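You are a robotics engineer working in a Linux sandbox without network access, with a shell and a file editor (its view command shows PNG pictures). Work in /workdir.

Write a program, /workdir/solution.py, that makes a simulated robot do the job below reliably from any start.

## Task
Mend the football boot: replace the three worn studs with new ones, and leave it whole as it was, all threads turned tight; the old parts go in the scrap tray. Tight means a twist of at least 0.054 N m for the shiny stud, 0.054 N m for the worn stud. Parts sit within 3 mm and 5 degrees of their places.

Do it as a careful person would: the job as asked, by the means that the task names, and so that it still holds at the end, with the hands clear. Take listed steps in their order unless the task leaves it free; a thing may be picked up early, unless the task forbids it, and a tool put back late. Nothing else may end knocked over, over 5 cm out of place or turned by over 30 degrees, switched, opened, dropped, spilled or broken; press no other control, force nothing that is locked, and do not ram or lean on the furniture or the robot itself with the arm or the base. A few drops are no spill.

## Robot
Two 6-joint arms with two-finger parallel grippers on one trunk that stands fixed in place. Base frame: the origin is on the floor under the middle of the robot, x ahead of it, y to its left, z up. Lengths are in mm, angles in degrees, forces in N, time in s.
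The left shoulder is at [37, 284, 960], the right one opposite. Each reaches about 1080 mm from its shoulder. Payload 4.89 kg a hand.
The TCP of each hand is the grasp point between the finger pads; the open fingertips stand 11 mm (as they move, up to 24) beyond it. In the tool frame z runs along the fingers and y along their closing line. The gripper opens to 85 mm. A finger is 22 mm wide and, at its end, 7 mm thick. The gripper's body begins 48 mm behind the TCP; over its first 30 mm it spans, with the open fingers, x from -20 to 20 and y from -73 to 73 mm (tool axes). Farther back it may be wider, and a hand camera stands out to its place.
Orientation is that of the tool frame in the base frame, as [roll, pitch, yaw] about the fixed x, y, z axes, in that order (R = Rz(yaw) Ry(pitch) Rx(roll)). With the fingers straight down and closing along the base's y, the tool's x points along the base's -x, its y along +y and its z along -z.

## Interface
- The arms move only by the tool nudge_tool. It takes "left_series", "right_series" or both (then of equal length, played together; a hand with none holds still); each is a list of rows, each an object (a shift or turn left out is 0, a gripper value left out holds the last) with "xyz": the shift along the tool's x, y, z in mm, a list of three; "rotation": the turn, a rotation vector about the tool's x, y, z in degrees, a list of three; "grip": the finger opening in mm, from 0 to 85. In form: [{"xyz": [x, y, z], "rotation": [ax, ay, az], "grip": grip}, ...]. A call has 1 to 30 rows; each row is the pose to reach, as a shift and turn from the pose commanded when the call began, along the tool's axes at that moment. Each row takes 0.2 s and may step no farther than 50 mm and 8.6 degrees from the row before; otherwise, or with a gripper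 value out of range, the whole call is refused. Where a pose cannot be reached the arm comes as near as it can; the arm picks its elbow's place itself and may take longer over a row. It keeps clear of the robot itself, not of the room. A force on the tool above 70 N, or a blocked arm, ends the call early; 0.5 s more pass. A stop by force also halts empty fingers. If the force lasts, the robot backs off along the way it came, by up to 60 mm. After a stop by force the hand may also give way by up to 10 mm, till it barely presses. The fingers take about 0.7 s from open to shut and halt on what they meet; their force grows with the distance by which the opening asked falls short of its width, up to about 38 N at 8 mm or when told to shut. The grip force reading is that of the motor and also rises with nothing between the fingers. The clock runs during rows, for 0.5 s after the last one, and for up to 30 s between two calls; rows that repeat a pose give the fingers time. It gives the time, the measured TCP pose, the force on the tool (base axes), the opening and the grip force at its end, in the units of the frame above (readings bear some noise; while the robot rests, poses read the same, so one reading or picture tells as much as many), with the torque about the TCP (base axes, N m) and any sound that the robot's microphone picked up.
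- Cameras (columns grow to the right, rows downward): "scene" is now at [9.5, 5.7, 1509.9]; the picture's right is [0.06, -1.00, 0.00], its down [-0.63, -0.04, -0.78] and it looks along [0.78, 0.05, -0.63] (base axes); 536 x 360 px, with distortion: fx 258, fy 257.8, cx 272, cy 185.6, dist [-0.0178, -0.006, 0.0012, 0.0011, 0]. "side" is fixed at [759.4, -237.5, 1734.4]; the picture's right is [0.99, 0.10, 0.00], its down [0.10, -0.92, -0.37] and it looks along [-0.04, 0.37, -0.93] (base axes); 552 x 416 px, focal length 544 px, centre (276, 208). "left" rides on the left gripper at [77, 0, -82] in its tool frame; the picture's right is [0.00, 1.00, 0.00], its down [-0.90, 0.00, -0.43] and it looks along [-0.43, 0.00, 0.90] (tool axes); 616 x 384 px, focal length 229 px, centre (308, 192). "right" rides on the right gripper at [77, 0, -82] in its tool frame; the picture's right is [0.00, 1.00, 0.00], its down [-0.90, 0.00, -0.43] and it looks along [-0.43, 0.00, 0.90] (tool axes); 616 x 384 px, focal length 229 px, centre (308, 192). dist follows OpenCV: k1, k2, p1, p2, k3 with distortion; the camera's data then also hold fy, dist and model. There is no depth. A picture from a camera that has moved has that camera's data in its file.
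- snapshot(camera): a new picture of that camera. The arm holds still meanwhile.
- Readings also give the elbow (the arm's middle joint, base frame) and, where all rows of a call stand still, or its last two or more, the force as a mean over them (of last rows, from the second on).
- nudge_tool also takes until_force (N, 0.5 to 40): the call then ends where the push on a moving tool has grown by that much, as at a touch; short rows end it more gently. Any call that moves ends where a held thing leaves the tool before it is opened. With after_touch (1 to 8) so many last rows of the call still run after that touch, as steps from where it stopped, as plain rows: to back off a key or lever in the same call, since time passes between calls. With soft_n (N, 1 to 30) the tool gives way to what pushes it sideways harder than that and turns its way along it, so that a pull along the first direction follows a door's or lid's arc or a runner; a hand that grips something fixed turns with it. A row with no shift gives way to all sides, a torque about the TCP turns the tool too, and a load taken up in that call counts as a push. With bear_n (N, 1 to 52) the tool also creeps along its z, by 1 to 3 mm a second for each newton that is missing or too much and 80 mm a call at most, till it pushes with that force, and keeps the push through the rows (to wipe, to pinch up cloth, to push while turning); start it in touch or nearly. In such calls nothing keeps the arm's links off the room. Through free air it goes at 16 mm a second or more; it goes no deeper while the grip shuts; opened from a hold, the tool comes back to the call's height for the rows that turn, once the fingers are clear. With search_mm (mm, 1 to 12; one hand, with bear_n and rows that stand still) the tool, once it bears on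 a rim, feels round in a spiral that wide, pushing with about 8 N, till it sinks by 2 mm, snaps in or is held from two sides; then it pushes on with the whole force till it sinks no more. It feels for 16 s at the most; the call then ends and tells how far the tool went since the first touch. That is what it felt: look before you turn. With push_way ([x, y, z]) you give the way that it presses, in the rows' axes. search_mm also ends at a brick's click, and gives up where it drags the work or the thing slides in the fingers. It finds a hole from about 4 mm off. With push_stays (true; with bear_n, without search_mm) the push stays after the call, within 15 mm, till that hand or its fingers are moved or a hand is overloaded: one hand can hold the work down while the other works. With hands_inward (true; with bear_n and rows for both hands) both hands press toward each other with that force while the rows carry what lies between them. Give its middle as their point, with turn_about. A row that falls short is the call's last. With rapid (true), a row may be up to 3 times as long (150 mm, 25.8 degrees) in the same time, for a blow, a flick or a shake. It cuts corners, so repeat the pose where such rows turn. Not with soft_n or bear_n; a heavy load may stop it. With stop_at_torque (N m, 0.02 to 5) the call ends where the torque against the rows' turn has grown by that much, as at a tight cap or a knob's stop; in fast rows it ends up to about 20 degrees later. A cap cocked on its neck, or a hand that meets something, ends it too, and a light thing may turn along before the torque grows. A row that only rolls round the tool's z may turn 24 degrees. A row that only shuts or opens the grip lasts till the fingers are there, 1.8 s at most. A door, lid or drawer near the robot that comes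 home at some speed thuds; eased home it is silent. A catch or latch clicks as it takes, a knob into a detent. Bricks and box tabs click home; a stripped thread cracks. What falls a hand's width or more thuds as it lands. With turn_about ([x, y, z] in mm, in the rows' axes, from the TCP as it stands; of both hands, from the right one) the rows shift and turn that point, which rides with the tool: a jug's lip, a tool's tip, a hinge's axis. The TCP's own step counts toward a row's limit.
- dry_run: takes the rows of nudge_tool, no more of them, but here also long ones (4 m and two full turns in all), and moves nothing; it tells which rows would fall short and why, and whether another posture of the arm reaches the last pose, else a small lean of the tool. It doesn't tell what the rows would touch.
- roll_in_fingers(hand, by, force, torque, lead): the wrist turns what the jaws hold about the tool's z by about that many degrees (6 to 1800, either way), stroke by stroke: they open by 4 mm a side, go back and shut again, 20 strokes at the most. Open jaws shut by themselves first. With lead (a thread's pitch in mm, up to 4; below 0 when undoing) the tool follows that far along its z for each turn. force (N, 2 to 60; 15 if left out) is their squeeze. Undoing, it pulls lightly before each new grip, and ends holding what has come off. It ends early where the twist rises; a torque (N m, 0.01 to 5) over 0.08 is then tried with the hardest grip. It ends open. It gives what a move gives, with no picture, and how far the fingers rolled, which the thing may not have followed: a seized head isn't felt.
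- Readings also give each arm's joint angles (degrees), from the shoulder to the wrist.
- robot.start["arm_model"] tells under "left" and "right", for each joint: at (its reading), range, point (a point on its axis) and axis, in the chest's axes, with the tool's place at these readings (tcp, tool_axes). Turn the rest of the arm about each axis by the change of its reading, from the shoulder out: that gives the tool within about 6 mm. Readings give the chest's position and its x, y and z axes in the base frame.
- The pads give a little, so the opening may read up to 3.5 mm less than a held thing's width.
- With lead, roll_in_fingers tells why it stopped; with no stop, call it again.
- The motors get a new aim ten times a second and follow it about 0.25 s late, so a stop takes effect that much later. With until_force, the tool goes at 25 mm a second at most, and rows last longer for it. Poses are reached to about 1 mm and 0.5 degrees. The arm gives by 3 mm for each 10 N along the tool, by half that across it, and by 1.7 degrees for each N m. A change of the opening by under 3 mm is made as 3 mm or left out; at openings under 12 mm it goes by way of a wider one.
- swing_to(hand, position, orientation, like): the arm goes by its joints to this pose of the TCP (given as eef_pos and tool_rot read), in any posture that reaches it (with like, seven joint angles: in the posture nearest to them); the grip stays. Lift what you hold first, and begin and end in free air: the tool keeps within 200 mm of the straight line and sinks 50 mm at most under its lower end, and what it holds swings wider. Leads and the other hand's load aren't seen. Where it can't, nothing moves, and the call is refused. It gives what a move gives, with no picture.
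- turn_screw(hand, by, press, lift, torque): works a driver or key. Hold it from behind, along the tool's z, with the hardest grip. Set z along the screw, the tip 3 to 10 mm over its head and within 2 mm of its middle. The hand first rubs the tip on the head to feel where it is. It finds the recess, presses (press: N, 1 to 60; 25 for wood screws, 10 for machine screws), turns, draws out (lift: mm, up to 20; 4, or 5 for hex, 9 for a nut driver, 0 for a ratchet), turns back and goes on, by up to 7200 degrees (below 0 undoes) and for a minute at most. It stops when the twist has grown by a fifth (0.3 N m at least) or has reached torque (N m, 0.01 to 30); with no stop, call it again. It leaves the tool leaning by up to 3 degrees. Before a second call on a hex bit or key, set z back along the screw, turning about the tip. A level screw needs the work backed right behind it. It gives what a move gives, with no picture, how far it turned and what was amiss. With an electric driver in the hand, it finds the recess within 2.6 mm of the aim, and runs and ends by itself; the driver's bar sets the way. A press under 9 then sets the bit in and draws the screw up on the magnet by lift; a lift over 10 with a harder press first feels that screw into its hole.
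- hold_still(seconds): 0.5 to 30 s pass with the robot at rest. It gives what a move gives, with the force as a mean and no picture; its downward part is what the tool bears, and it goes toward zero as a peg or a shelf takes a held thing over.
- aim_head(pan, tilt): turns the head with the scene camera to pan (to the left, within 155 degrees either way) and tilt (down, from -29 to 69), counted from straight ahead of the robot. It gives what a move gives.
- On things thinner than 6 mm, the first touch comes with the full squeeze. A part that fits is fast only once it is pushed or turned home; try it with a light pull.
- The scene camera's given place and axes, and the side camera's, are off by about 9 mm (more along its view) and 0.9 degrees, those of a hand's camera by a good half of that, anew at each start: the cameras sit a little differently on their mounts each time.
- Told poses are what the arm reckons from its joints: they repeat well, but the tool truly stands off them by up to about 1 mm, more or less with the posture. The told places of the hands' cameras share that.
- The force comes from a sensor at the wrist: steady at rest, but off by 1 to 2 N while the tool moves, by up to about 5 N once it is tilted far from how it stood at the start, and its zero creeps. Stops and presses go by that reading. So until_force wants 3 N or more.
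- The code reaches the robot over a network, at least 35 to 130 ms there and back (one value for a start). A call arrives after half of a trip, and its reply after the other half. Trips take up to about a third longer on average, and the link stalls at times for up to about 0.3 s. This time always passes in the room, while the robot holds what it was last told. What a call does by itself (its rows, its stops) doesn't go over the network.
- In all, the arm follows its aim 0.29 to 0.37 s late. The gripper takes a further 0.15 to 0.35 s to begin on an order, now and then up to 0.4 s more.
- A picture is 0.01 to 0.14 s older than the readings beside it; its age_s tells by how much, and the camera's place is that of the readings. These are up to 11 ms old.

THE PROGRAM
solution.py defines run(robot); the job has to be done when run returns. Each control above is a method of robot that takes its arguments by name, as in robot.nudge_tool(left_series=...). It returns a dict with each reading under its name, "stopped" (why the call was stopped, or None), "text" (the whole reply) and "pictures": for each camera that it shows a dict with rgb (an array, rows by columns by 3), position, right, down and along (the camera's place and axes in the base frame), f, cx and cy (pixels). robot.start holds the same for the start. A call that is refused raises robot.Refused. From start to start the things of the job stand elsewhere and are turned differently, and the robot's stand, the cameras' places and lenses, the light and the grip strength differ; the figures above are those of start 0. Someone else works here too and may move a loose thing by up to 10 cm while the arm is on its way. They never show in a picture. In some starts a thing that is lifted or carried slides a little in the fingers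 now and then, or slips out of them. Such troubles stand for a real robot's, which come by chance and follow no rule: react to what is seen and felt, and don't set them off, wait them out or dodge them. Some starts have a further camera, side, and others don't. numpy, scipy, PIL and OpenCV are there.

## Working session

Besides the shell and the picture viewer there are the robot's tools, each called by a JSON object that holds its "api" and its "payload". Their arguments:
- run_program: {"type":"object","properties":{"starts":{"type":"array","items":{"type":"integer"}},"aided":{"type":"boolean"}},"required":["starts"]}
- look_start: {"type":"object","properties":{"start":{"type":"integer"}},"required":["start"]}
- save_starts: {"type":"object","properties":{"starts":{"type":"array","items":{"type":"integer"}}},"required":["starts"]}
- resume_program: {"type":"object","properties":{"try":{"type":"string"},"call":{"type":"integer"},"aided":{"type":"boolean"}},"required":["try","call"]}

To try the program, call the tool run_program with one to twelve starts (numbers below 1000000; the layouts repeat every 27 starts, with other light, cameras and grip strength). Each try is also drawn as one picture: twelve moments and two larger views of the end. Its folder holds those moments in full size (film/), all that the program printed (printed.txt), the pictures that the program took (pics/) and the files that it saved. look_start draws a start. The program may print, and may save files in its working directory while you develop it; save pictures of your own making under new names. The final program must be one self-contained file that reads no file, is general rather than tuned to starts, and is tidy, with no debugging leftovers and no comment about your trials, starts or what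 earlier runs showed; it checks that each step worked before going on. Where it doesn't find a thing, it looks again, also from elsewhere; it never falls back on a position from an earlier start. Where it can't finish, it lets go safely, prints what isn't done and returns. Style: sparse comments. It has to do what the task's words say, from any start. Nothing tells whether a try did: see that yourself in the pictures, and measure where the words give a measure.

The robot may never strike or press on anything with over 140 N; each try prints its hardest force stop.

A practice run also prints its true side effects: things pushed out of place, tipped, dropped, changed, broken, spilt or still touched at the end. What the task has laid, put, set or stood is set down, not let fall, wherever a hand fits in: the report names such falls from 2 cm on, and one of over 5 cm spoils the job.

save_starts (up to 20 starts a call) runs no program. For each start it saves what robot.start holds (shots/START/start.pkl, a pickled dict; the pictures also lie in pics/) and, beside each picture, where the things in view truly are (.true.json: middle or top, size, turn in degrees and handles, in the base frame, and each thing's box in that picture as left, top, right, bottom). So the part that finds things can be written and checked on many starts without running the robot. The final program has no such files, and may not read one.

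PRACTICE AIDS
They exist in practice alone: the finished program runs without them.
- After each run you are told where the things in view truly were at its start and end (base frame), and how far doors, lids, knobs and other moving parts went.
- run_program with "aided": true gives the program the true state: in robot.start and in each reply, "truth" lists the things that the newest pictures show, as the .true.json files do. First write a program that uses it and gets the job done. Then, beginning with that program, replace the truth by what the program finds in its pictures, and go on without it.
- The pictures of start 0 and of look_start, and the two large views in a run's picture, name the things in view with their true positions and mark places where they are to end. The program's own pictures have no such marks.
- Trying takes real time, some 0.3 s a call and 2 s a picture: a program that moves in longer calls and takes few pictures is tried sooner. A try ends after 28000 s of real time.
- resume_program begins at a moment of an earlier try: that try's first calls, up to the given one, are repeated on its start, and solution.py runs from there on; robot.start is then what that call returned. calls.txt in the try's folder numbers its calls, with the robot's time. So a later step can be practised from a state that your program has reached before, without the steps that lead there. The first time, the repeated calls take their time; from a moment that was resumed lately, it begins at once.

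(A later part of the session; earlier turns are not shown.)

View /workdir/v/m.png

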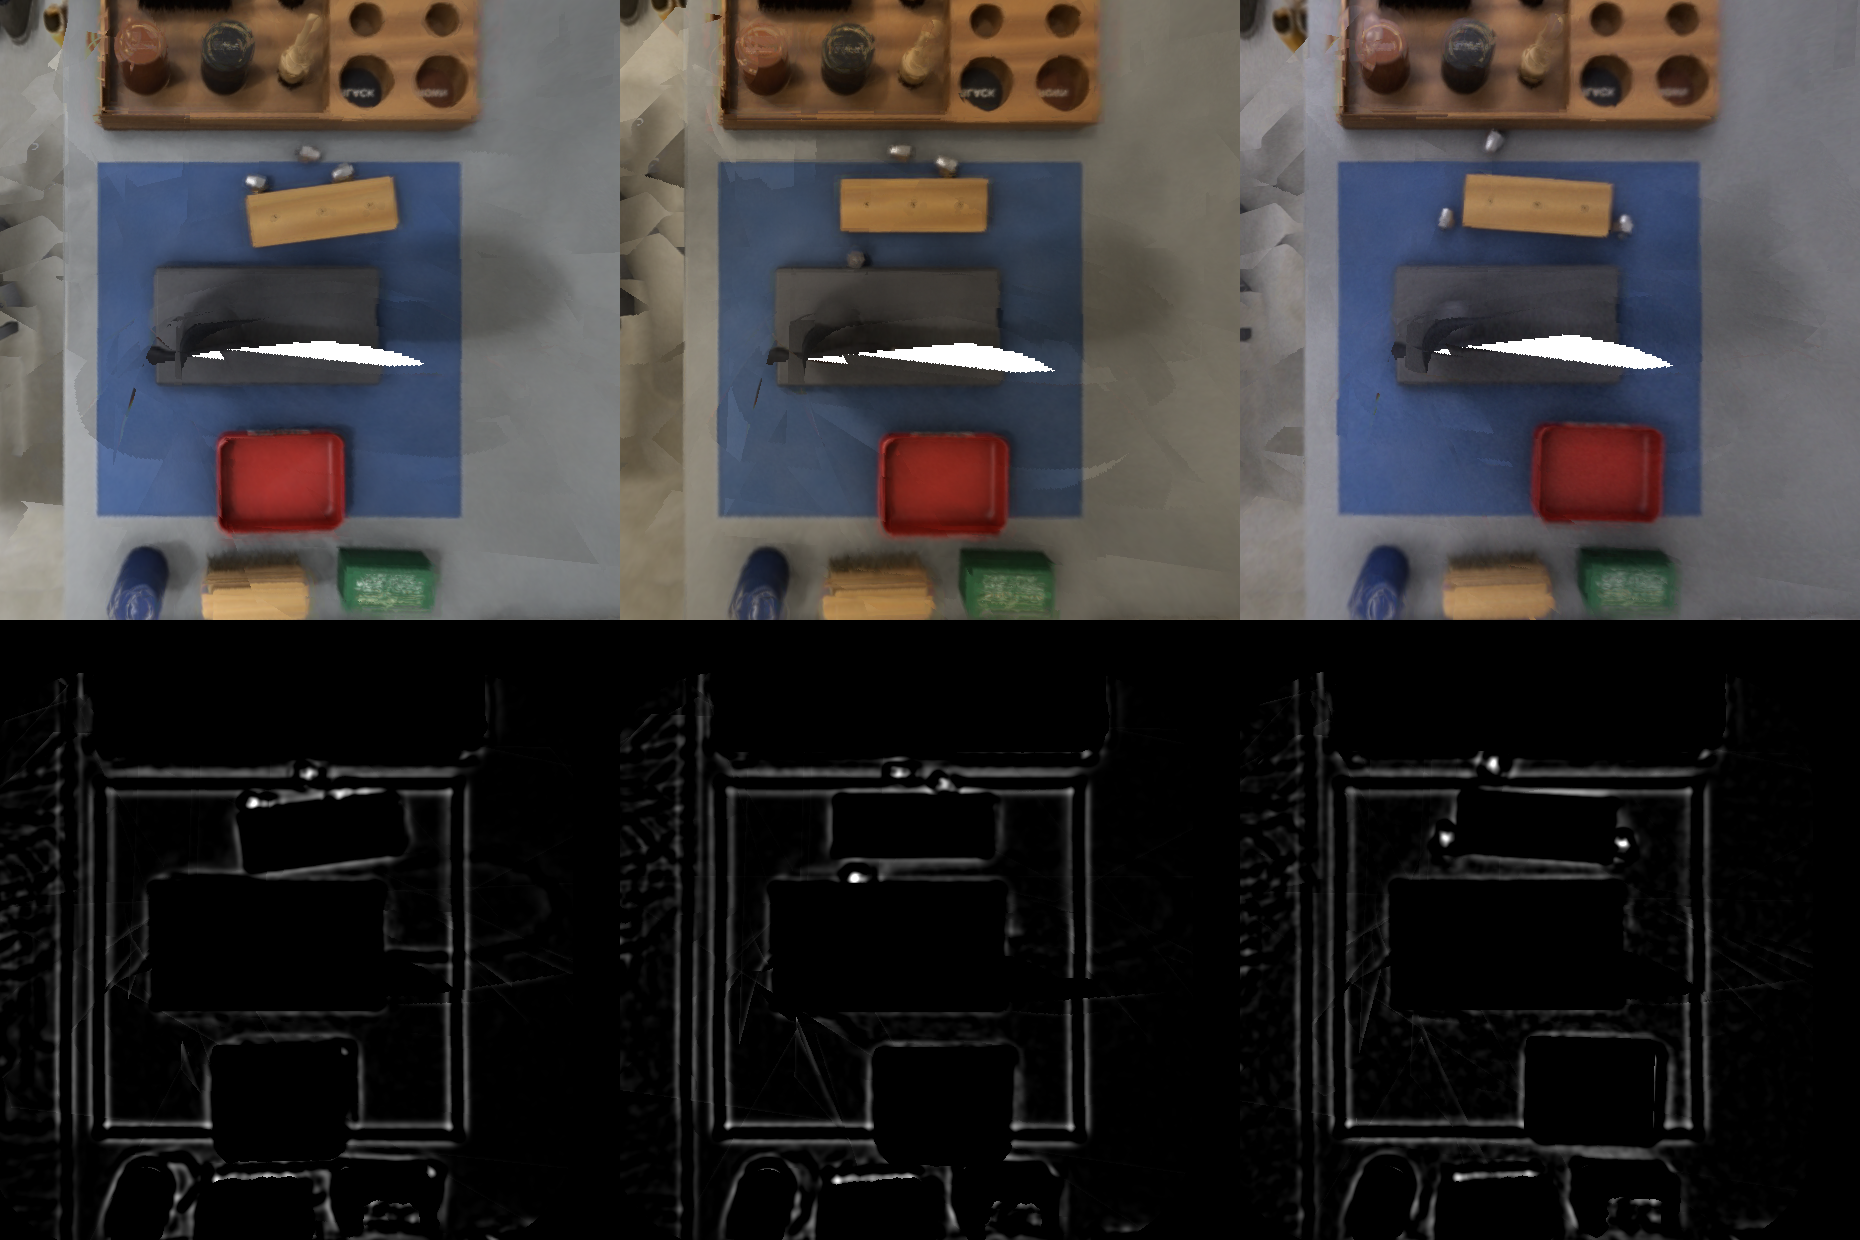

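```bash
cd /workdir && ls && wc -l src/*.py && cat src/a_core.py
```

```text
dev
pics
runs
shots
solution.py
src
start0
v
  215 src/a_core.py
  102 src/b_fit.py
   74 src/c_calib.py
  255 src/d_scene.py
  646 total
"""Replaces the worn studs of a football boot that stands, sole up, on its last."""
import copy
import itertools

import cv2
import numpy as np
from scipy import ndimage
from scipy.optimize import least_squares
from scipy.spatial.transform import Rotation

UP = np.array([0.0, 0.0, 1.0])
FLATS, HEXAGON, THREAD, PITCH = 16.0, 9.7, 4.8, 0.8     # a stud: across flats, lengths, thread pitch


class Trouble(Exception):
    """A step did not work."""


# ---------------------------------------------------------------- geometry

def turn(axis, degrees):
    return Rotation.from_rotvec(np.asarray(axis, float) * degrees, degrees=True).as_matrix()


def unit(v):
    return v / np.linalg.norm(v, axis=-1, keepdims=True)


def heading(degrees):
    return np.array([np.cos(np.radians(degrees)), np.sin(np.radians(degrees)), 0.0])


def bearing(v):
    return float(np.degrees(np.arctan2(v[1], v[0])))


def angle_between(Ra, Rb):
    return float(np.degrees(np.arccos(np.clip((np.sum(Ra * Rb) - 1) / 2, -1, 1))))


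def hand_axes(yaw, pitch=0.0, roll=0.0):
    """Fingers down, the camera on the side opposite to heading(yaw); pitch tips the fingers toward that heading."""
    return turn(UP, yaw) @ turn([0, 1, 0], -pitch) @ turn([1, 0, 0], roll) @ np.diag([-1.0, 1.0, -1.0])


def fingertip(opening):
    """How far the fingertips stand beyond the TCP; they move on an arc."""
    return float(np.sqrt(57.5 ** 2 - (opening / 2 - 5.7) ** 2) - 33.0)


def finger_boxes(opening, margin=0.0):
    """The fingers and the gripper's body as boxes (x, y, z spans) in the tool's frame."""
    tip, half = fingertip(opening), opening / 2
    boxes = [((-18, 18), (-40, 40), (-92, -48))]
    for x, y, z in (((-11, 11), (half, half + 7), (tip - 38, tip)),
                    ((-11, 11), (half + 7, half + 12), (tip - 38, tip - 7)),
                    ((-13, 13), (half, half + 28), (tip - 52, tip - 40)),
                    ((-17, 17), (half - 4, min(half + 36, 73)), (-62, tip - 52)),
                    ((-17, 17), (half - 4, min(half + 50, 73)), (-92, -62))):
        boxes += [(x, y, z), (x, (-y[1], -y[0]), z)]
    return np.array(boxes, float) + [-margin, margin]


# ---------------------------------------------------------------- arms

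class Arm:
    """One arm: its kinematics, and the pose that it was last told."""

    def __init__(self, robot, side):
        self.robot, self.side = robot, side
        model = robot.start["arm_model"][side]
        joint, axis = np.array(model["point"]), np.array(model["axis"])
        self.base = joint[0] + robot.start["chest position"]
        across = axis[1]
        in_plane = lambda v: np.linalg.norm(v - across * (v @ across))
        self.upper, self.fore = in_plane(joint[3] - joint[1]), in_plane(joint[4] - joint[3])
        self.offset = (joint[5] - joint[0]) @ across
        tool_z = np.array(model["tool_axes"][2])
        self.hand = (model["tcp"] - joint[5]) @ tool_z
        self.link = abs((joint[6] - joint[5]) @ axis[5])
        self.roll_limit = model["range"][6][1]
        self.lens = np.zeros(6)
        self.calibrated = False
        self.read(robot.start)
        self.grip = self.width
        self.sync()

    def read(self, reply):
        self.reply = reply
        self.at = np.array(reply[self.side + "_eef_pos"], float)
        self.axes = Rotation.from_euler("xyz", reply[self.side + "_tool_rot"], degrees=True).as_matrix()
        self.force = np.array(reply[self.side + "_contact_force"], float)
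        self.torque = np.array(reply[self.side + "_wrist_torque"], float)
        self.width = reply[self.side + "_width"]

    def sync(self):
        self.p, self.R = self.at.copy(), self.axes.copy()

    def posture(self, p, R):
        """Angles (swing, pitch, side, roll), spare reach in mm, and the two wrist joints' places."""
        z = R[:, 2]
        wrist = p - self.hand * z
        d = wrist - self.base
        swing = np.arctan2(d[1], d[0]) - np.arcsin(np.clip(self.offset / np.hypot(d[0], d[1]), -1, 1))
        out, across = heading(np.degrees(swing)), heading(np.degrees(swing) + 90)
        pitch = np.arctan2(z @ out, -z[2])
        link = np.cos(pitch) * out + np.sin(pitch) * UP
        roll = np.arctan2(link @ R[:, 1], -link @ R[:, 0])
        inner = wrist - self.link * link - self.offset * across
        spare = self.upper + self.fore - np.linalg.norm(inner - self.base)
        return np.degrees([swing, pitch, np.arcsin(z @ across), roll]), spare, (wrist, inner)

    def reaches(self, p, R, spare=12.0, roll_spare=6.0):
        angles, left, _ = self.posture(p, R)
        return left > spare and abs(angles[2]) < 62 and -45 < angles[1] < 95 and abs(angles[3]) < self.roll_limit - roll_spare

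    def line(self, start, goal, step=40.0, swing=7.5):
        """Poses on a straight line, turning the way that the wrist's joints allow."""
        a, b = self.posture(*start)[0], self.posture(*goal)[0]
        made = lambda q: hand_axes(q[0], q[1], q[2]) @ turn(UP, q[3])
        n = int(np.ceil(max(np.linalg.norm(goal[0] - start[0]) / step, 1e-6)))
        while True:
            poses = [(start[0] + (goal[0] - start[0]) * k / n, made(a + (b - a) * k / n)) for k in range(n + 1)]
            worst = max(angle_between(poses[k][1], poses[k + 1][1]) for k in range(n))
            if worst <= swing:
                return poses[1:-1] + [goal]
            n = max(n + 1, int(n * worst / swing))

    def play(self, poses, **options):
        """Runs (place, axes[, opening]) rows; returns why they stopped, or None."""
        for first in range(0, len(poses), 30):
            part, rows = poses[first:first + 30], []
            for pose in part:
                row = {"xyz": (self.R.T @ (pose[0] - self.p)).tolist(),
                       "rotation": Rotation.from_matrix(self.R.T @ pose[1]).as_rotvec(degrees=True).tolist()}
                if len(pose) > 2:
                    row["grip"] = self.grip = float(pose[2])
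                rows.append(row)
            self.read(self.robot.nudge_tool(**{self.side + "_series": rows}, **options))
            if self.reply["stopped"]:
                self.sync()
                return self.reply["stopped"]
            self.p, self.R = part[-1][0].copy(), part[-1][1].copy()
        return None

        return self.play([(self.p, self.R, opening)])

    def rest(self, seconds=0.6):
        self.read(self.robot.hold_still(seconds=seconds))

    def look(self):
        return View(self.robot.snapshot(camera=self.side)["pictures"][self.side], self)


# ---------------------------------------------------------------- cameras

class View:
    """A picture with its camera; a hand's camera is corrected by its arm's calibration."""

    def __init__(self, picture, arm=None):
        self.rgb, self.arm = picture["rgb"], arm
        self.told_place = np.array(picture["position"], float)
        told = np.array([picture["right"], picture["down"], picture["along"]], float).T
        self.told_axes = Rotation.from_matrix(told).as_matrix()
        self.focal = np.array([picture["f"], picture.get("fy", picture["f"])])
        self.centre = np.array([picture["cx"], picture["cy"]]) - 0.5
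        self.dist = picture.get("dist")
        self.maps = {}
        self.aim(arm.lens if arm else np.zeros(6))
        if arm:
            self.tool, self.opening = (arm.at.copy(), arm.axes.copy()), arm.width

    def aim(self, lens):
        self.maps.pop("open", None)
        self.place = self.told_place + self.told_axes @ lens[:3]
        self.axes = self.told_axes @ Rotation.from_rotvec(lens[3:], degrees=True).as_matrix()

    def pixels(self, points):
        local = (points - self.place) @ self.axes
        return local[..., :2] / np.maximum(local[..., 2:], 1e-3) * self.focal + self.centre

    def rays(self, pixels):
        flat = (np.asarray(pixels, float) - self.centre) / self.focal
        if self.dist is not None:
            flat = cv2.undistortPoints(flat.reshape(-1, 1, 2), np.eye(3), np.array(self.dist, float)).reshape(flat.shape)
        return unit(np.concatenate([flat, np.ones_like(flat[..., :1])], -1) @ self.axes.T)

    def on_plane(self, pixels, z):
        rays = self.rays(pixels)
        return self.place + rays * ((z - self.place[2]) / np.minimum(rays[..., 2:], -1e-3))

    def open_area(self):
        """Marks the pixels that the hand's own fingers leave free."""
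        if "open" not in self.maps:
            free = np.ones(self.rgb.shape[:2], np.uint8)
            for box in finger_boxes(self.opening, 3.0) if self.arm else ():
                corners = self.tool[0] + np.array(list(itertools.product(*box))) @ self.tool[1].T
                cv2.fillConvexPoly(free, cv2.convexHull(np.clip(self.pixels(corners), -3000, 3000).astype(np.int32)), 0)
            self.maps["open"] = free > 0
        return self.maps["open"]

    def edges(self, blur):
        if blur not in self.maps:
            self.maps[blur] = cv2.GaussianBlur(self.edges(0), (0, 0), blur) if blur else edge_field(self.rgb)
        return self.maps[blur]


def edge_field(rgb):
    """Per pixel, the strength of the colour edge, as a vector at twice the angle of its normal."""
    shade = cv2.GaussianBlur(np.sqrt(rgb.astype(np.float32) / 255), (0, 0), 0.5)
    dx, dy = (cv2.Scharr(shade, -1, a, 1 - a) / 32 for a in (1, 0))
    xx, yy, xy = (cv2.transform(a * b, np.ones((1, 3))) for a, b in ((dx, dx), (dy, dy), (dx, dy)))
    nearby = cv2.GaussianBlur(xx + yy, (0, 0), 1.3) + 0.02 ** 2
    return np.dstack([(xx - yy) / nearby, 2 * xy / nearby])
```

```bash
cd /workdir && cat src/b_fit.py src/c_calib.py
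```

```text
# ---------------------------------------------------------------- fitting shapes to pictures

class Shape:
    """Short pieces of a thing's edges: place, direction times length, and the normals of the two faces that meet."""

    def __init__(self, pieces, hider=None):
        self.pieces, self.hider = pieces, hider
        self.place, self.run, self.left, self.right = (np.array([p[k] for p in pieces], np.float32) for k in range(4))
        self.smooth = np.array([p[4] for p in pieces])

    def match(self, views, places, axes, blur=0):
        """How well the edges show in the views, for each of the poses."""
        places, axes = places.astype(np.float32), axes.astype(np.float32)
        found = total = 0.0
        for view in views:
            turned = (view.axes.T @ axes).astype(np.float32)
            at = self.place @ turned.transpose(0, 2, 1) + ((places - view.place) @ view.axes).astype(np.float32)[:, None]
            run = self.run @ turned.transpose(0, 2, 1)
            eye = np.einsum("nij,ni->nj", axes, view.place - places).astype(np.float32)
            a, b = (eye @ face.T > np.sum(face * self.place, 1) for face in (self.left, self.right))
            shown = np.where(self.smooth, a ^ b, a | b)
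            if self.hider:
                shown &= ~self.hider(self.place, eye)
            depth = np.maximum(at[..., 2], 1.0)
            x, y = at[..., 0] / depth, at[..., 1] / depth
            dx, dy = run[..., 0] - x * run[..., 2], run[..., 1] - y * run[..., 2]
            length = np.hypot(dx, dy) + 1e-6
            focal, centre = view.focal.astype(np.float32), view.centre.astype(np.float32)
            edge = cv2.remap(view.edges(blur), x * focal[0] + centre[0], y * focal[1] + centre[1], cv2.INTER_LINEAR)
            weight = shown * length / depth
            found = found + np.sum(weight * (edge[..., 0] * (dy * dy - dx * dx) - edge[..., 1] * 2 * dx * dy) / length ** 2, 1)
            total = total + weight.sum(1)
        return found / np.maximum(total, 1e-6)

    def fit(self, views, place, axes, spread, blurs=(1.5, 1.0, 0.6, 0, 0, 0), count=160, settle=None):
        """Climbs from a pose; spread holds the steps in x, y, z (mm) and about them (degrees)."""
        dice, spread = np.random.default_rng(0), np.array(spread, float)
        for blur in blurs:
            steps = dice.normal(size=(count, 6)) * spread
            steps[0] = 0
            places, turned = place + steps[:, :3], Rotation.from_rotvec(steps[:, 3:], degrees=True).as_matrix() @ axes
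            scores = self.match(views, settle(places, turned) if settle else places, turned, blur)
            best = steps[np.argsort(-scores)[:count // 16]]
            step = (best.mean(0) + best[0]) / 2
            place, axes = place + step[:3], turn(step[3:], 1) @ axes
            spread = np.clip(best.std(0) * 1.2, spread * 0.5, spread)
        if settle:
            place = settle(place[None], axes[None])[0]
        return place, axes, float(self.match(views, place[None], axes[None])[0])


def segment(a, b, left, right, count, smooth=False):
    a, b = np.array(a, float), np.array(b, float)
    return [(a + (b - a) * (k + 0.5) / count, (b - a) / count, left, right, smooth) for k in range(count)]


def prism(low, high, count, smooth=False, rims=(True, True)):
    """The edges of a body between two outlines whose corners run anticlockwise."""
    low, high = np.array(low, float), np.array(high, float)
    faces = unit(np.cross(np.roll(low, -1, 0) - low, high - low))
    pieces = []
    for k in range(len(low)):
        pieces += segment(low[k], high[k], faces[k - 1], faces[k], count[0], smooth)
        for ring, end, drawn in zip((low, high), (-UP, UP), rims):
            if drawn:
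                pieces += segment(ring[k], ring[(k + 1) % len(ring)], faces[k], end, count[1])
    return pieces


def ring(radius, z, corners, first=0.0):
    return [radius * heading(first + 360 * k / corners) + z * UP for k in range(corners)]


def oblong(length, width, z):
    return [(a * length / 2, b * width / 2, z) for a, b in ((1, 1), (-1, 1), (-1, -1), (1, -1))]


class StudShape(Shape):
    """The origin is the middle of the hexagon's underside; z points to the tip, a flat faces x."""

    def __init__(self, tip_radius, height):
        hexagon = [ring(FLATS / np.sqrt(3), z, 6, 30) for z in (0, HEXAGON)]
        cone = ring(7.6, HEXAGON, 16), ring(tip_radius, height, 16)
        thread = [ring(2.3, z, 8) for z in (-THREAD, 0)]
        super().__init__(prism(*hexagon, (3, 3)) + prism(*cone, (3, 1), True, (False, True))
                         + prism(*thread, (2, 1), True, (True, False)), self.hidden)
        self.height = height
        self.hull = np.vstack([*hexagon, cone[1], thread[0]])
        self.middle = np.array([0.0, 0.0, 0.42 * height])

    def hidden(self, points, eye):
        out = np.zeros((len(eye), len(points)), bool)
        for z, radius in ((0, 8.2), (HEXAGON, 7.4), ((HEXAGON + self.height) / 2, 6.3)):
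            share = (z - points[:, 2]) / (eye[:, 2:] - points[:, 2] + 1e-3)
            x, y = (points[:, k] + share * (eye[:, k:k + 1] - points[:, k]) for k in (0, 1))
            out |= (share > 1e-3) & (share < 1) & (x * x + y * y < radius ** 2)
        return out


NEW, WORN = StudShape(5.9, 18.8), StudShape(7.0, 12.2)


# ---------------------------------------------------------------- calibration

def features(view):
    grey = cv2.createCLAHE(2.0, (6, 4)).apply(cv2.cvtColor(view.rgb, cv2.COLOR_RGB2GRAY))
    spots, marks = cv2.SIFT_create(contrastThreshold=0.02, enable_precise_upscale=True).detectAndCompute(
        grey, view.open_area().astype(np.uint8))
    if len(spots) < 20:
        raise Trouble("a picture shows too little")
    return np.array([s.pt for s in spots]), np.sqrt(marks / marks.sum(1, keepdims=True))


def crossing(places, rays):
    """For pairs of rays: where they come nearest, the angle of the miss, the distance, the sine between them."""
    gap = places[1] - places[0]
    normal = np.cross(rays[0], rays[1])
    sine = np.maximum(np.linalg.norm(normal, axis=-1), 1e-6)
    far = [np.sum(np.cross(gap, rays[1 - k]) * normal, -1) / sine ** 2 for k in (0, 1)]
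    miss = np.sum(gap * normal, -1) / sine / np.hypot(far[0], far[1])
    return places[0] + rays[0] * far[0][..., None], miss, np.minimum(*far), sine


def pad_shape(opening):
    """The edges of the finger pads that the hand's camera sees."""
    tip, pieces, seen = fingertip(opening), [], np.array([1.0, 0.0, 0.0])
    for side in (-1, 1):
        inner, outer = side * opening / 2, side * (opening / 2 + 6.5)
        pieces += segment((-7, inner, tip), (7, inner, tip), seen, seen, 8)
        pieces += segment((-11, inner, tip - 5), (-11, inner, tip - 35), seen, seen, 12)
        pieces += segment((11, outer, tip - 5), (11, outer, tip - 35), seen, seen, 10)
        for x, z in ((9.5, tip - 1.5), (11, tip - 37.5)):
            pieces += segment((x, inner + side, z), (x, outer - side, z), seen, seen, 6)
    return Shape(pieces)


def calibrate(arm, views):
    """Finds how the hand's camera sits: its turn from spots that the views share, its place from the fingers."""
    found, pairs = [features(v) for v in views], []
    for i, j in itertools.combinations(range(len(views)), 2):
        alike = found[i][1] @ found[j][1].T
        best = alike.argmax(1)
        apart = np.sqrt(np.maximum(2 - 2 * np.sort(alike, 1)[:, -2:], 1e-9))
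        good = np.flatnonzero((apart[:, 1] < 0.85 * apart[:, 0]) & (alike.argmax(0)[best] == np.arange(len(best))))
        pairs.append((views[i], views[j], found[i][0][good], found[j][0][best[good]]))

    def meet(lens):
        for v in views:
            v.aim(lens)
        parts = [crossing((a.place, b.place), (a.rays(pa), b.rays(pb))) for a, b, pa, pb in pairs if len(pa)]
        return [np.concatenate(column) for column in zip(*parts)]

    blend = copy.copy(views[0])
    blend.rgb, blend.maps = np.mean([v.rgb for v in views], 0), {}
    pads, (tcp, axes) = pad_shape(blend.opening), blend.tool
    lens, focal = np.zeros(6), blend.focal[0]
    shifts = np.array(list(itertools.product(range(-15, 16, 2), range(-15, 16, 2), range(-27, 28, 3)))) @ blend.told_axes.T
    blend.aim(lens)
    first = shifts[pads.match([blend], tcp - shifts, np.tile(axes, (len(shifts), 1, 1)), 2.0).argmax()]
    lens[:3] = blend.told_axes.T @ first
    for gate in (10.0, 3.0, 1.2, None):
        blend.aim(lens)
        seen, _, score = pads.fit([blend], tcp, axes, [1.2, 1.2, 1.2, 0, 0, 0])
        lens[:3] += blend.told_axes.T @ (tcp - seen)
        spots, miss, far, sine = meet(lens)
        if gate:
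            keep = (np.abs(miss) * focal < gate) & (far > 80) & (far < 900) & (sine > 0.1)
            if keep.sum() < 40:
                raise Trouble("the %s camera's pictures do not agree" % arm.side)
            lens[3:] = least_squares(lambda x: meet(np.r_[lens[:3], x])[1][keep] * focal, lens[3:],
                                     loss="cauchy", f_scale=gate / 3).x
    arm.lens, arm.calibrated, arm.padscore = lens, True, score
    arm.blend = blend
    return spots[keep & (sine > 0.25)]
```

```bash
cd /workdir && cat src/d_scene.py
```

```text
# ---------------------------------------------------------------- the bench

def tinted(rgb, name):
    low, high = {"sole": ((4, 110, 90), (13, 255, 255)), "tray": ((-8, 130, 50), (3, 255, 255)),
                 "mat": ((100, 65, 30), (120, 255, 255)), "wood": ((14, 85, 90), (26, 200, 255))}[name]
    hsv = cv2.cvtColor(rgb, cv2.COLOR_RGB2HSV).astype(int)
    hsv[..., 0] -= 180 * (hsv[..., 0] > 160)
    return np.all((hsv >= low) & (hsv <= high), -1)


def disc(radius):
    return cv2.getStructuringElement(cv2.MORPH_ELLIPSE, (2 * radius + 1,) * 2)


def outlines(mask, opening=1, closing=3):
    """The outlines of a mask's patches, the largest first."""
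    mask = cv2.morphologyEx(mask.astype(np.uint8), cv2.MORPH_OPEN, disc(opening))
    mask = cv2.morphologyEx(mask, cv2.MORPH_CLOSE, disc(closing))
    found = cv2.findContours(mask, cv2.RETR_EXTERNAL, cv2.CHAIN_APPROX_NONE)[0]
    return [c[:, 0] for c in sorted(found, key=cv2.contourArea, reverse=True) if len(c) > 12]


def middle_and_yaw(outline):
    m = cv2.moments(outline[:, :2].astype(np.float32))
    return (np.array([m["m10"], m["m01"]]) / m["m00"],
            float(np.degrees(np.arctan2(2 * m["mu11"], m["mu20"] - m["mu02"]) / 2)))


class Thing:
    """A shape at a place."""

    def __init__(self, shape, place, axes, score=0.0):
        self.shape, self.place, self.axes, self.score = shape, place, axes, score

    def at(self, local):
        return self.place + np.asarray(local, float) @ self.axes.T


class Bench:
    """What stands on the table, as a plan in millimetre cells, and how much room it leaves."""
    CELLS = 700
    PLATE, RACK, TRAY = (220, 120, 15), (140, 50, 20), (120, 90, 25)
    BOSS, TRAY_FLOOR = 4.0, 4.0

    def __init__(self, middle):
        self.corner = np.round(middle[:2]) - self.CELLS / 2
        self.blocks, self.sole = {}, None
        self.sockets, self.loose = [], []
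        self.rack = self.tray = None

    def plan(self, view, image, z, cell=1):
        """An image of a view laid onto the level plane at z."""
        lens = np.array([[view.focal[0], 0, view.centre[0]], [0, view.focal[1], view.centre[1]], [0, 0, 1]])
        to_view = lens @ view.axes.T @ np.column_stack([[cell, 0, 0], [0, cell, 0], np.r_[self.corner, z] - view.place])
        count = self.CELLS // cell
        laid = cv2.warpPerspective(image, to_view, (count, count), flags=cv2.INTER_LINEAR | cv2.WARP_INVERSE_MAP)
        laid[np.add.outer(to_view[2, 1] * np.arange(count), to_view[2, 0] * np.arange(count)) + to_view[2, 2] < 20] = 0
        return laid

    def unhidden(self, view, z):
        """The pixels in which neither the fingers nor the boot hide the level z."""
        free = view.open_area().astype(np.uint8) * 255
        if self.sole is not None and z < self.boss - 30:
            boot = np.vstack([self.sole[::8] + UP * rise for rise in (15, -75)])
            if np.min((boot - view.place) @ view.axes[:, 2]) < 10:
                boot = boot[(boot - view.place) @ view.axes[:, 2] > 10]
            if len(boot):
                cv2.fillConvexPoly(free, cv2.convexHull(view.pixels(boot).astype(np.int32)), 0)
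        return free

    def mosaic(self, views, z):
        """The level z from above, as the median of the views, and how many of them see each cell."""
        seen = np.array([self.plan(v, self.unhidden(v, z), z) == 255 for v in views])
        stack = np.array([self.plan(v, v.rgb, z) for v in views])
        stack[~seen] = 255
        count = seen.sum(0)
        return np.take_along_axis(np.sort(stack, 0), (np.maximum(count - 1, 0) // 2)[None, ..., None], 0)[0], count

    # -- room

    def cells(self, points):
        return np.clip(np.rint(points[..., :2] - self.corner).astype(int), 0, self.CELLS - 1)

    def area(self, shapes):
        mask = np.zeros((self.CELLS,) * 2, np.uint8)
        for points in shapes:
            cv2.fillPoly(mask, [np.rint((np.asarray(points)[:, :2] - self.corner) * 8).astype(np.int32)], 1, shift=3)
        return mask

    def block(self, name, mask, top):
        """Enters something solid that reaches from the table up to a height."""
        outside, inside = (cv2.distanceTransform(m.astype(np.uint8), cv2.DIST_L2, 5) for m in (mask == 0, mask > 0))
        self.blocks[name] = (np.minimum(outside, 999) - np.maximum(inside - 1, 0), top)

    def room(self, points, skip=()):
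        """How far points are from the nearest solid thing; the table is not counted."""
        cells = self.cells(points)
        index, least = cells[..., 1] * self.CELLS + cells[..., 0], np.full(points.shape[:-1], 999.0)
        for name, (distance, top) in self.blocks.items():
            if name not in skip:
                beside, above = distance.ravel()[index], points[..., 2] - top
                least = np.minimum(least, np.where((beside > 0) & (above > 0), np.hypot(beside, above), np.maximum(beside, above)))
        return least

    def within(self, name, point, margin=0.0):
        x, y = self.cells(point)
        return name in self.blocks and self.blocks[name][0][y, x] <= margin

    # -- finding things

    def find_sole(self, views, guess):
        """Takes the height at which the views agree best on the sole's outline."""
        masks = []
        for v in views:
            orange = tinted(cv2.blur(v.rgb, (3, 3)), "sole")
            masks.append(np.dstack([orange & v.open_area(), ~orange & v.open_area()]).astype(np.float32))

        def discord(z):
            votes = sum(self.plan(v, m, z, 3) for v, m in zip(views, masks))
            return np.sum(votes[..., 0] * votes[..., 1]) / max(np.sum(votes[..., 0] ** 2), 1)

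        z = min(guess + np.arange(-90, 91, 10.0), key=discord)
        z = min(z + np.arange(-8, 9, 2.0), key=discord) + 3
        self.sole = None
        picture, count = self.mosaic(views, z)
        for outline in outlines(tinted(picture, "sole") & (count >= 2), 2, 12):
            length, width = sorted(cv2.minAreaRect(outline)[1], reverse=True)
            if 200 < length < 340 and 70 < width < 130:
                self.sole, self.boss = np.column_stack([outline + self.corner, np.full(len(outline), z)]), z + self.BOSS
                return
        raise Trouble("the boot is not to be seen")

    def find_studs_on_sole(self, views):
        picture, _ = self.mosaic(views, self.boss + 10)
        odd = cv2.GaussianBlur((~tinted(picture, "sole") | (picture[..., 0] < 130)).astype(np.float32), (0, 0), 3.5)
        odd *= cv2.erode(self.area([self.sole]), disc(10))
        grid = np.array(list(itertools.product(range(-6, 7, 2), range(-6, 7, 2), range(-8, 9, 2))))
        self.sockets = []
        for x, y in peaks(odd, 14, 0.3):
            rough = np.r_[self.corner + (x, y), self.boss]
            near, fits = views_of(views, rough, 6), []
            for shape in (NEW, WORN) if len(near) > 1 else ():
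                place = rough + grid[shape.match(near, rough + grid, np.tile(np.eye(3), (len(grid), 1, 1)), 1.0).argmax()]
                fits += [Thing(shape, *shape.fit(near, place, turn(UP, spin), [1, 1, 1, 0, 0, 10])) for spin in (0, 30)]
            best = max(fits, key=lambda f: f.score, default=None)
            if best and best.score > 0.33 and all(np.linalg.norm(best.place - s.place) > 20 for s in self.sockets):
                self.sockets.append(best)
        if not self.sockets:
            raise Trouble("no stud is to be seen on the sole")
        self.boss = float(np.median([s.place[2] for s in self.sockets]))
        self.sole[:, 2] = self.boss - self.BOSS

    def find_stand(self, views):
        """Finds the base plate of the last, and by it the height of the mat."""
        middle, yaw = middle_and_yaw(self.sole)
        shape, axes = box_shape(self.PLATE), turn(UP, yaw)
        grid = np.array(list(itertools.product(range(-45, 46, 3), range(-6, 7, 3), range(-200, -119, 3))))
        places = np.r_[middle, self.boss] + grid @ axes.T
        near = views_of(views, np.r_[middle, self.boss - 160], 8)
        place = places[shape.match(near, places, np.tile(axes, (len(grid), 1, 1)), 2.0).argmax()]
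        self.plate = Thing(shape, *shape.fit(near, place, axes, [2, 2, 2, 0, 0, 1.2], count=240))
        self.mat = self.plate.place[2]

    def find_box(self, views, size, colour):
        picture, count = self.mosaic(views, self.mat + size[2] - 2)
        fits = []
        for outline in outlines(tinted(picture, colour) & (count > 0), 2, 3):
            middle, sides, yaw = cv2.minAreaRect(outline)
            misfit = np.abs(np.sort(sides)[::-1] - size[:2]).max()
            if misfit < 16:
                axes = turn(UP, yaw + 90 * (sides[0] < sides[1]))
                fits.append(Thing(box_shape(size), np.r_[self.corner + middle, self.mat], axes, -misfit))
        return fits

    def find_rack(self, views):
        fits = []
        for box in self.find_box(views, self.RACK, "wood"):
            near = views_of(views, box.place, 6)
            if len(near) > 1:
                fits.append(Thing(box.shape, *box.shape.fit(near, box.place, box.axes, [2, 2, 1.5, 0, 0, 1.5], count=240)))
        self.rack = max((f for f in fits if f.score > 0.6), key=lambda f: f.score, default=None)

    def find_tray(self, views):
        self.tray = max(self.find_box(views, self.TRAY, "tray"), key=lambda f: f.score, default=None)

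    def find_clutter(self, views):
        """Whatever is neither mat nor table counts as 45 mm high at its edge, and twice that farther in."""
        picture, count = self.mosaic(views, self.mat)
        patches = [o for o in outlines(tinted(picture, "mat") & (count > 0), 2, 3) if cv2.contourArea(o) > 8000]
        if not patches:
            raise Trouble("the mat is not to be seen")
        self.mat_area = self.area([cv2.convexHull(np.vstack(patches))[:, 0] + self.corner])
        beyond = (cv2.dilate(self.mat_area, disc(4)) == 0) & (count > 0)
        shade = np.log(cv2.blur(picture, (3, 3)) + 8.0)
        shade -= np.median(shade[beyond & (cv2.dilate(self.mat_area, disc(25)) > 0)], 0)
        other = beyond & ((np.ptp(shade, axis=2) > 0.3) | (shade.mean(2) < -0.9))
        clutter = self.area([o + self.corner for o in outlines(other, 3, 5) if cv2.contourArea(o) > 700])
        self.block("clutter", clutter, self.mat + 45)
        self.block("tall clutter", cv2.erode(clutter, disc(24)), self.mat + 90)

    def supports(self):
        """The levels on which a stud may lie, each with its area."""
        levels = [(self.mat + rise, self.blocks[name][0] < -rim) for name, rise, rim in
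                  (("plate", self.PLATE[2], 1), ("rack", self.RACK[2], 1), ("tray", self.TRAY_FLOOR, 8)) if name in self.blocks]
        free = np.all([self.blocks[name][0] > 4 for name in ("plate", "rack", "tray", "clutter") if name in self.blocks], 0)
        return [(self.mat, free & (ndimage.distance_transform_edt(self.mat_area == 0) < 110))] + levels

    def stud_spots(self, views):
        """Places around which most views show a ring of edges of a stud's size."""
        y, x = np.mgrid[-15:16, -15:16]
        far = np.hypot(x, y) + 1e-6
        halo = np.exp(-((far - 8.3) / 2.0) ** 2 / 2)
        kernels = [(k * halo / far ** 2 / halo.sum()).astype(np.float32) for k in (x * x - y * y, 2 * x * y)]
        spots = []
        for z, area in self.supports():
            total = count = 0.0
            for view in views:
                seen = cv2.erode(self.plan(view, self.unhidden(view, z), z + 9), disc(10)) == 255
                edges = edge_field(self.plan(view, view.rgb, z + 9))
                rings = sum(cv2.filter2D(edges[..., k], -1, kernels[k]) for k in (0, 1))
                total, count = total + rings * seen, count + seen
            value = (total / (count + 0.7) * area).astype(np.float32)
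            if z == self.mat: self.odd = value*4
            spots += [(np.r_[self.corner + (x, y), z], value[y, x]) for x, y in peaks(value, 9, 0.06)]
        return spots

    def enter_things(self):
        for name, thing, size in (("plate", self.plate, self.PLATE), ("rack", self.rack, self.RACK),
                                  ("tray", self.tray, self.TRAY)):
            self.blocks.pop(name, None)
            if thing:
                self.block(name, self.area([thing.at(oblong(*size))]), self.mat + size[2])
        self.block("boot", self.area([self.sole]), self.boss - self.BOSS)


def box_shape(size):
    return Shape(prism(oblong(*size[:2], 0), oblong(*size), (1, 16)))


def peaks(values, spacing, least):
    """The (x, y) cells of the highest local maxima."""
    found = np.argwhere((values == cv2.dilate(values, disc(spacing))) & (values > least))
    return found[np.argsort(-values[tuple(found.T)])][:, ::-1]


def views_of(views, point, most):
    """The nearest views that have a point well inside their free area."""
    def shows(view):
        x, y = np.rint(view.pixels(point)).astype(int)
        rows, columns = view.rgb.shape[:2]
        return ((point - view.place) @ view.axes[:, 2] > 40 and 14 <= x < columns - 14 and 14 <= y < rows - 14
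                and view.open_area()[y - 10:y + 11, x - 10:x + 11].all())
    return sorted(filter(shows, views), key=lambda v: np.linalg.norm(v.place - point))[:most]
```

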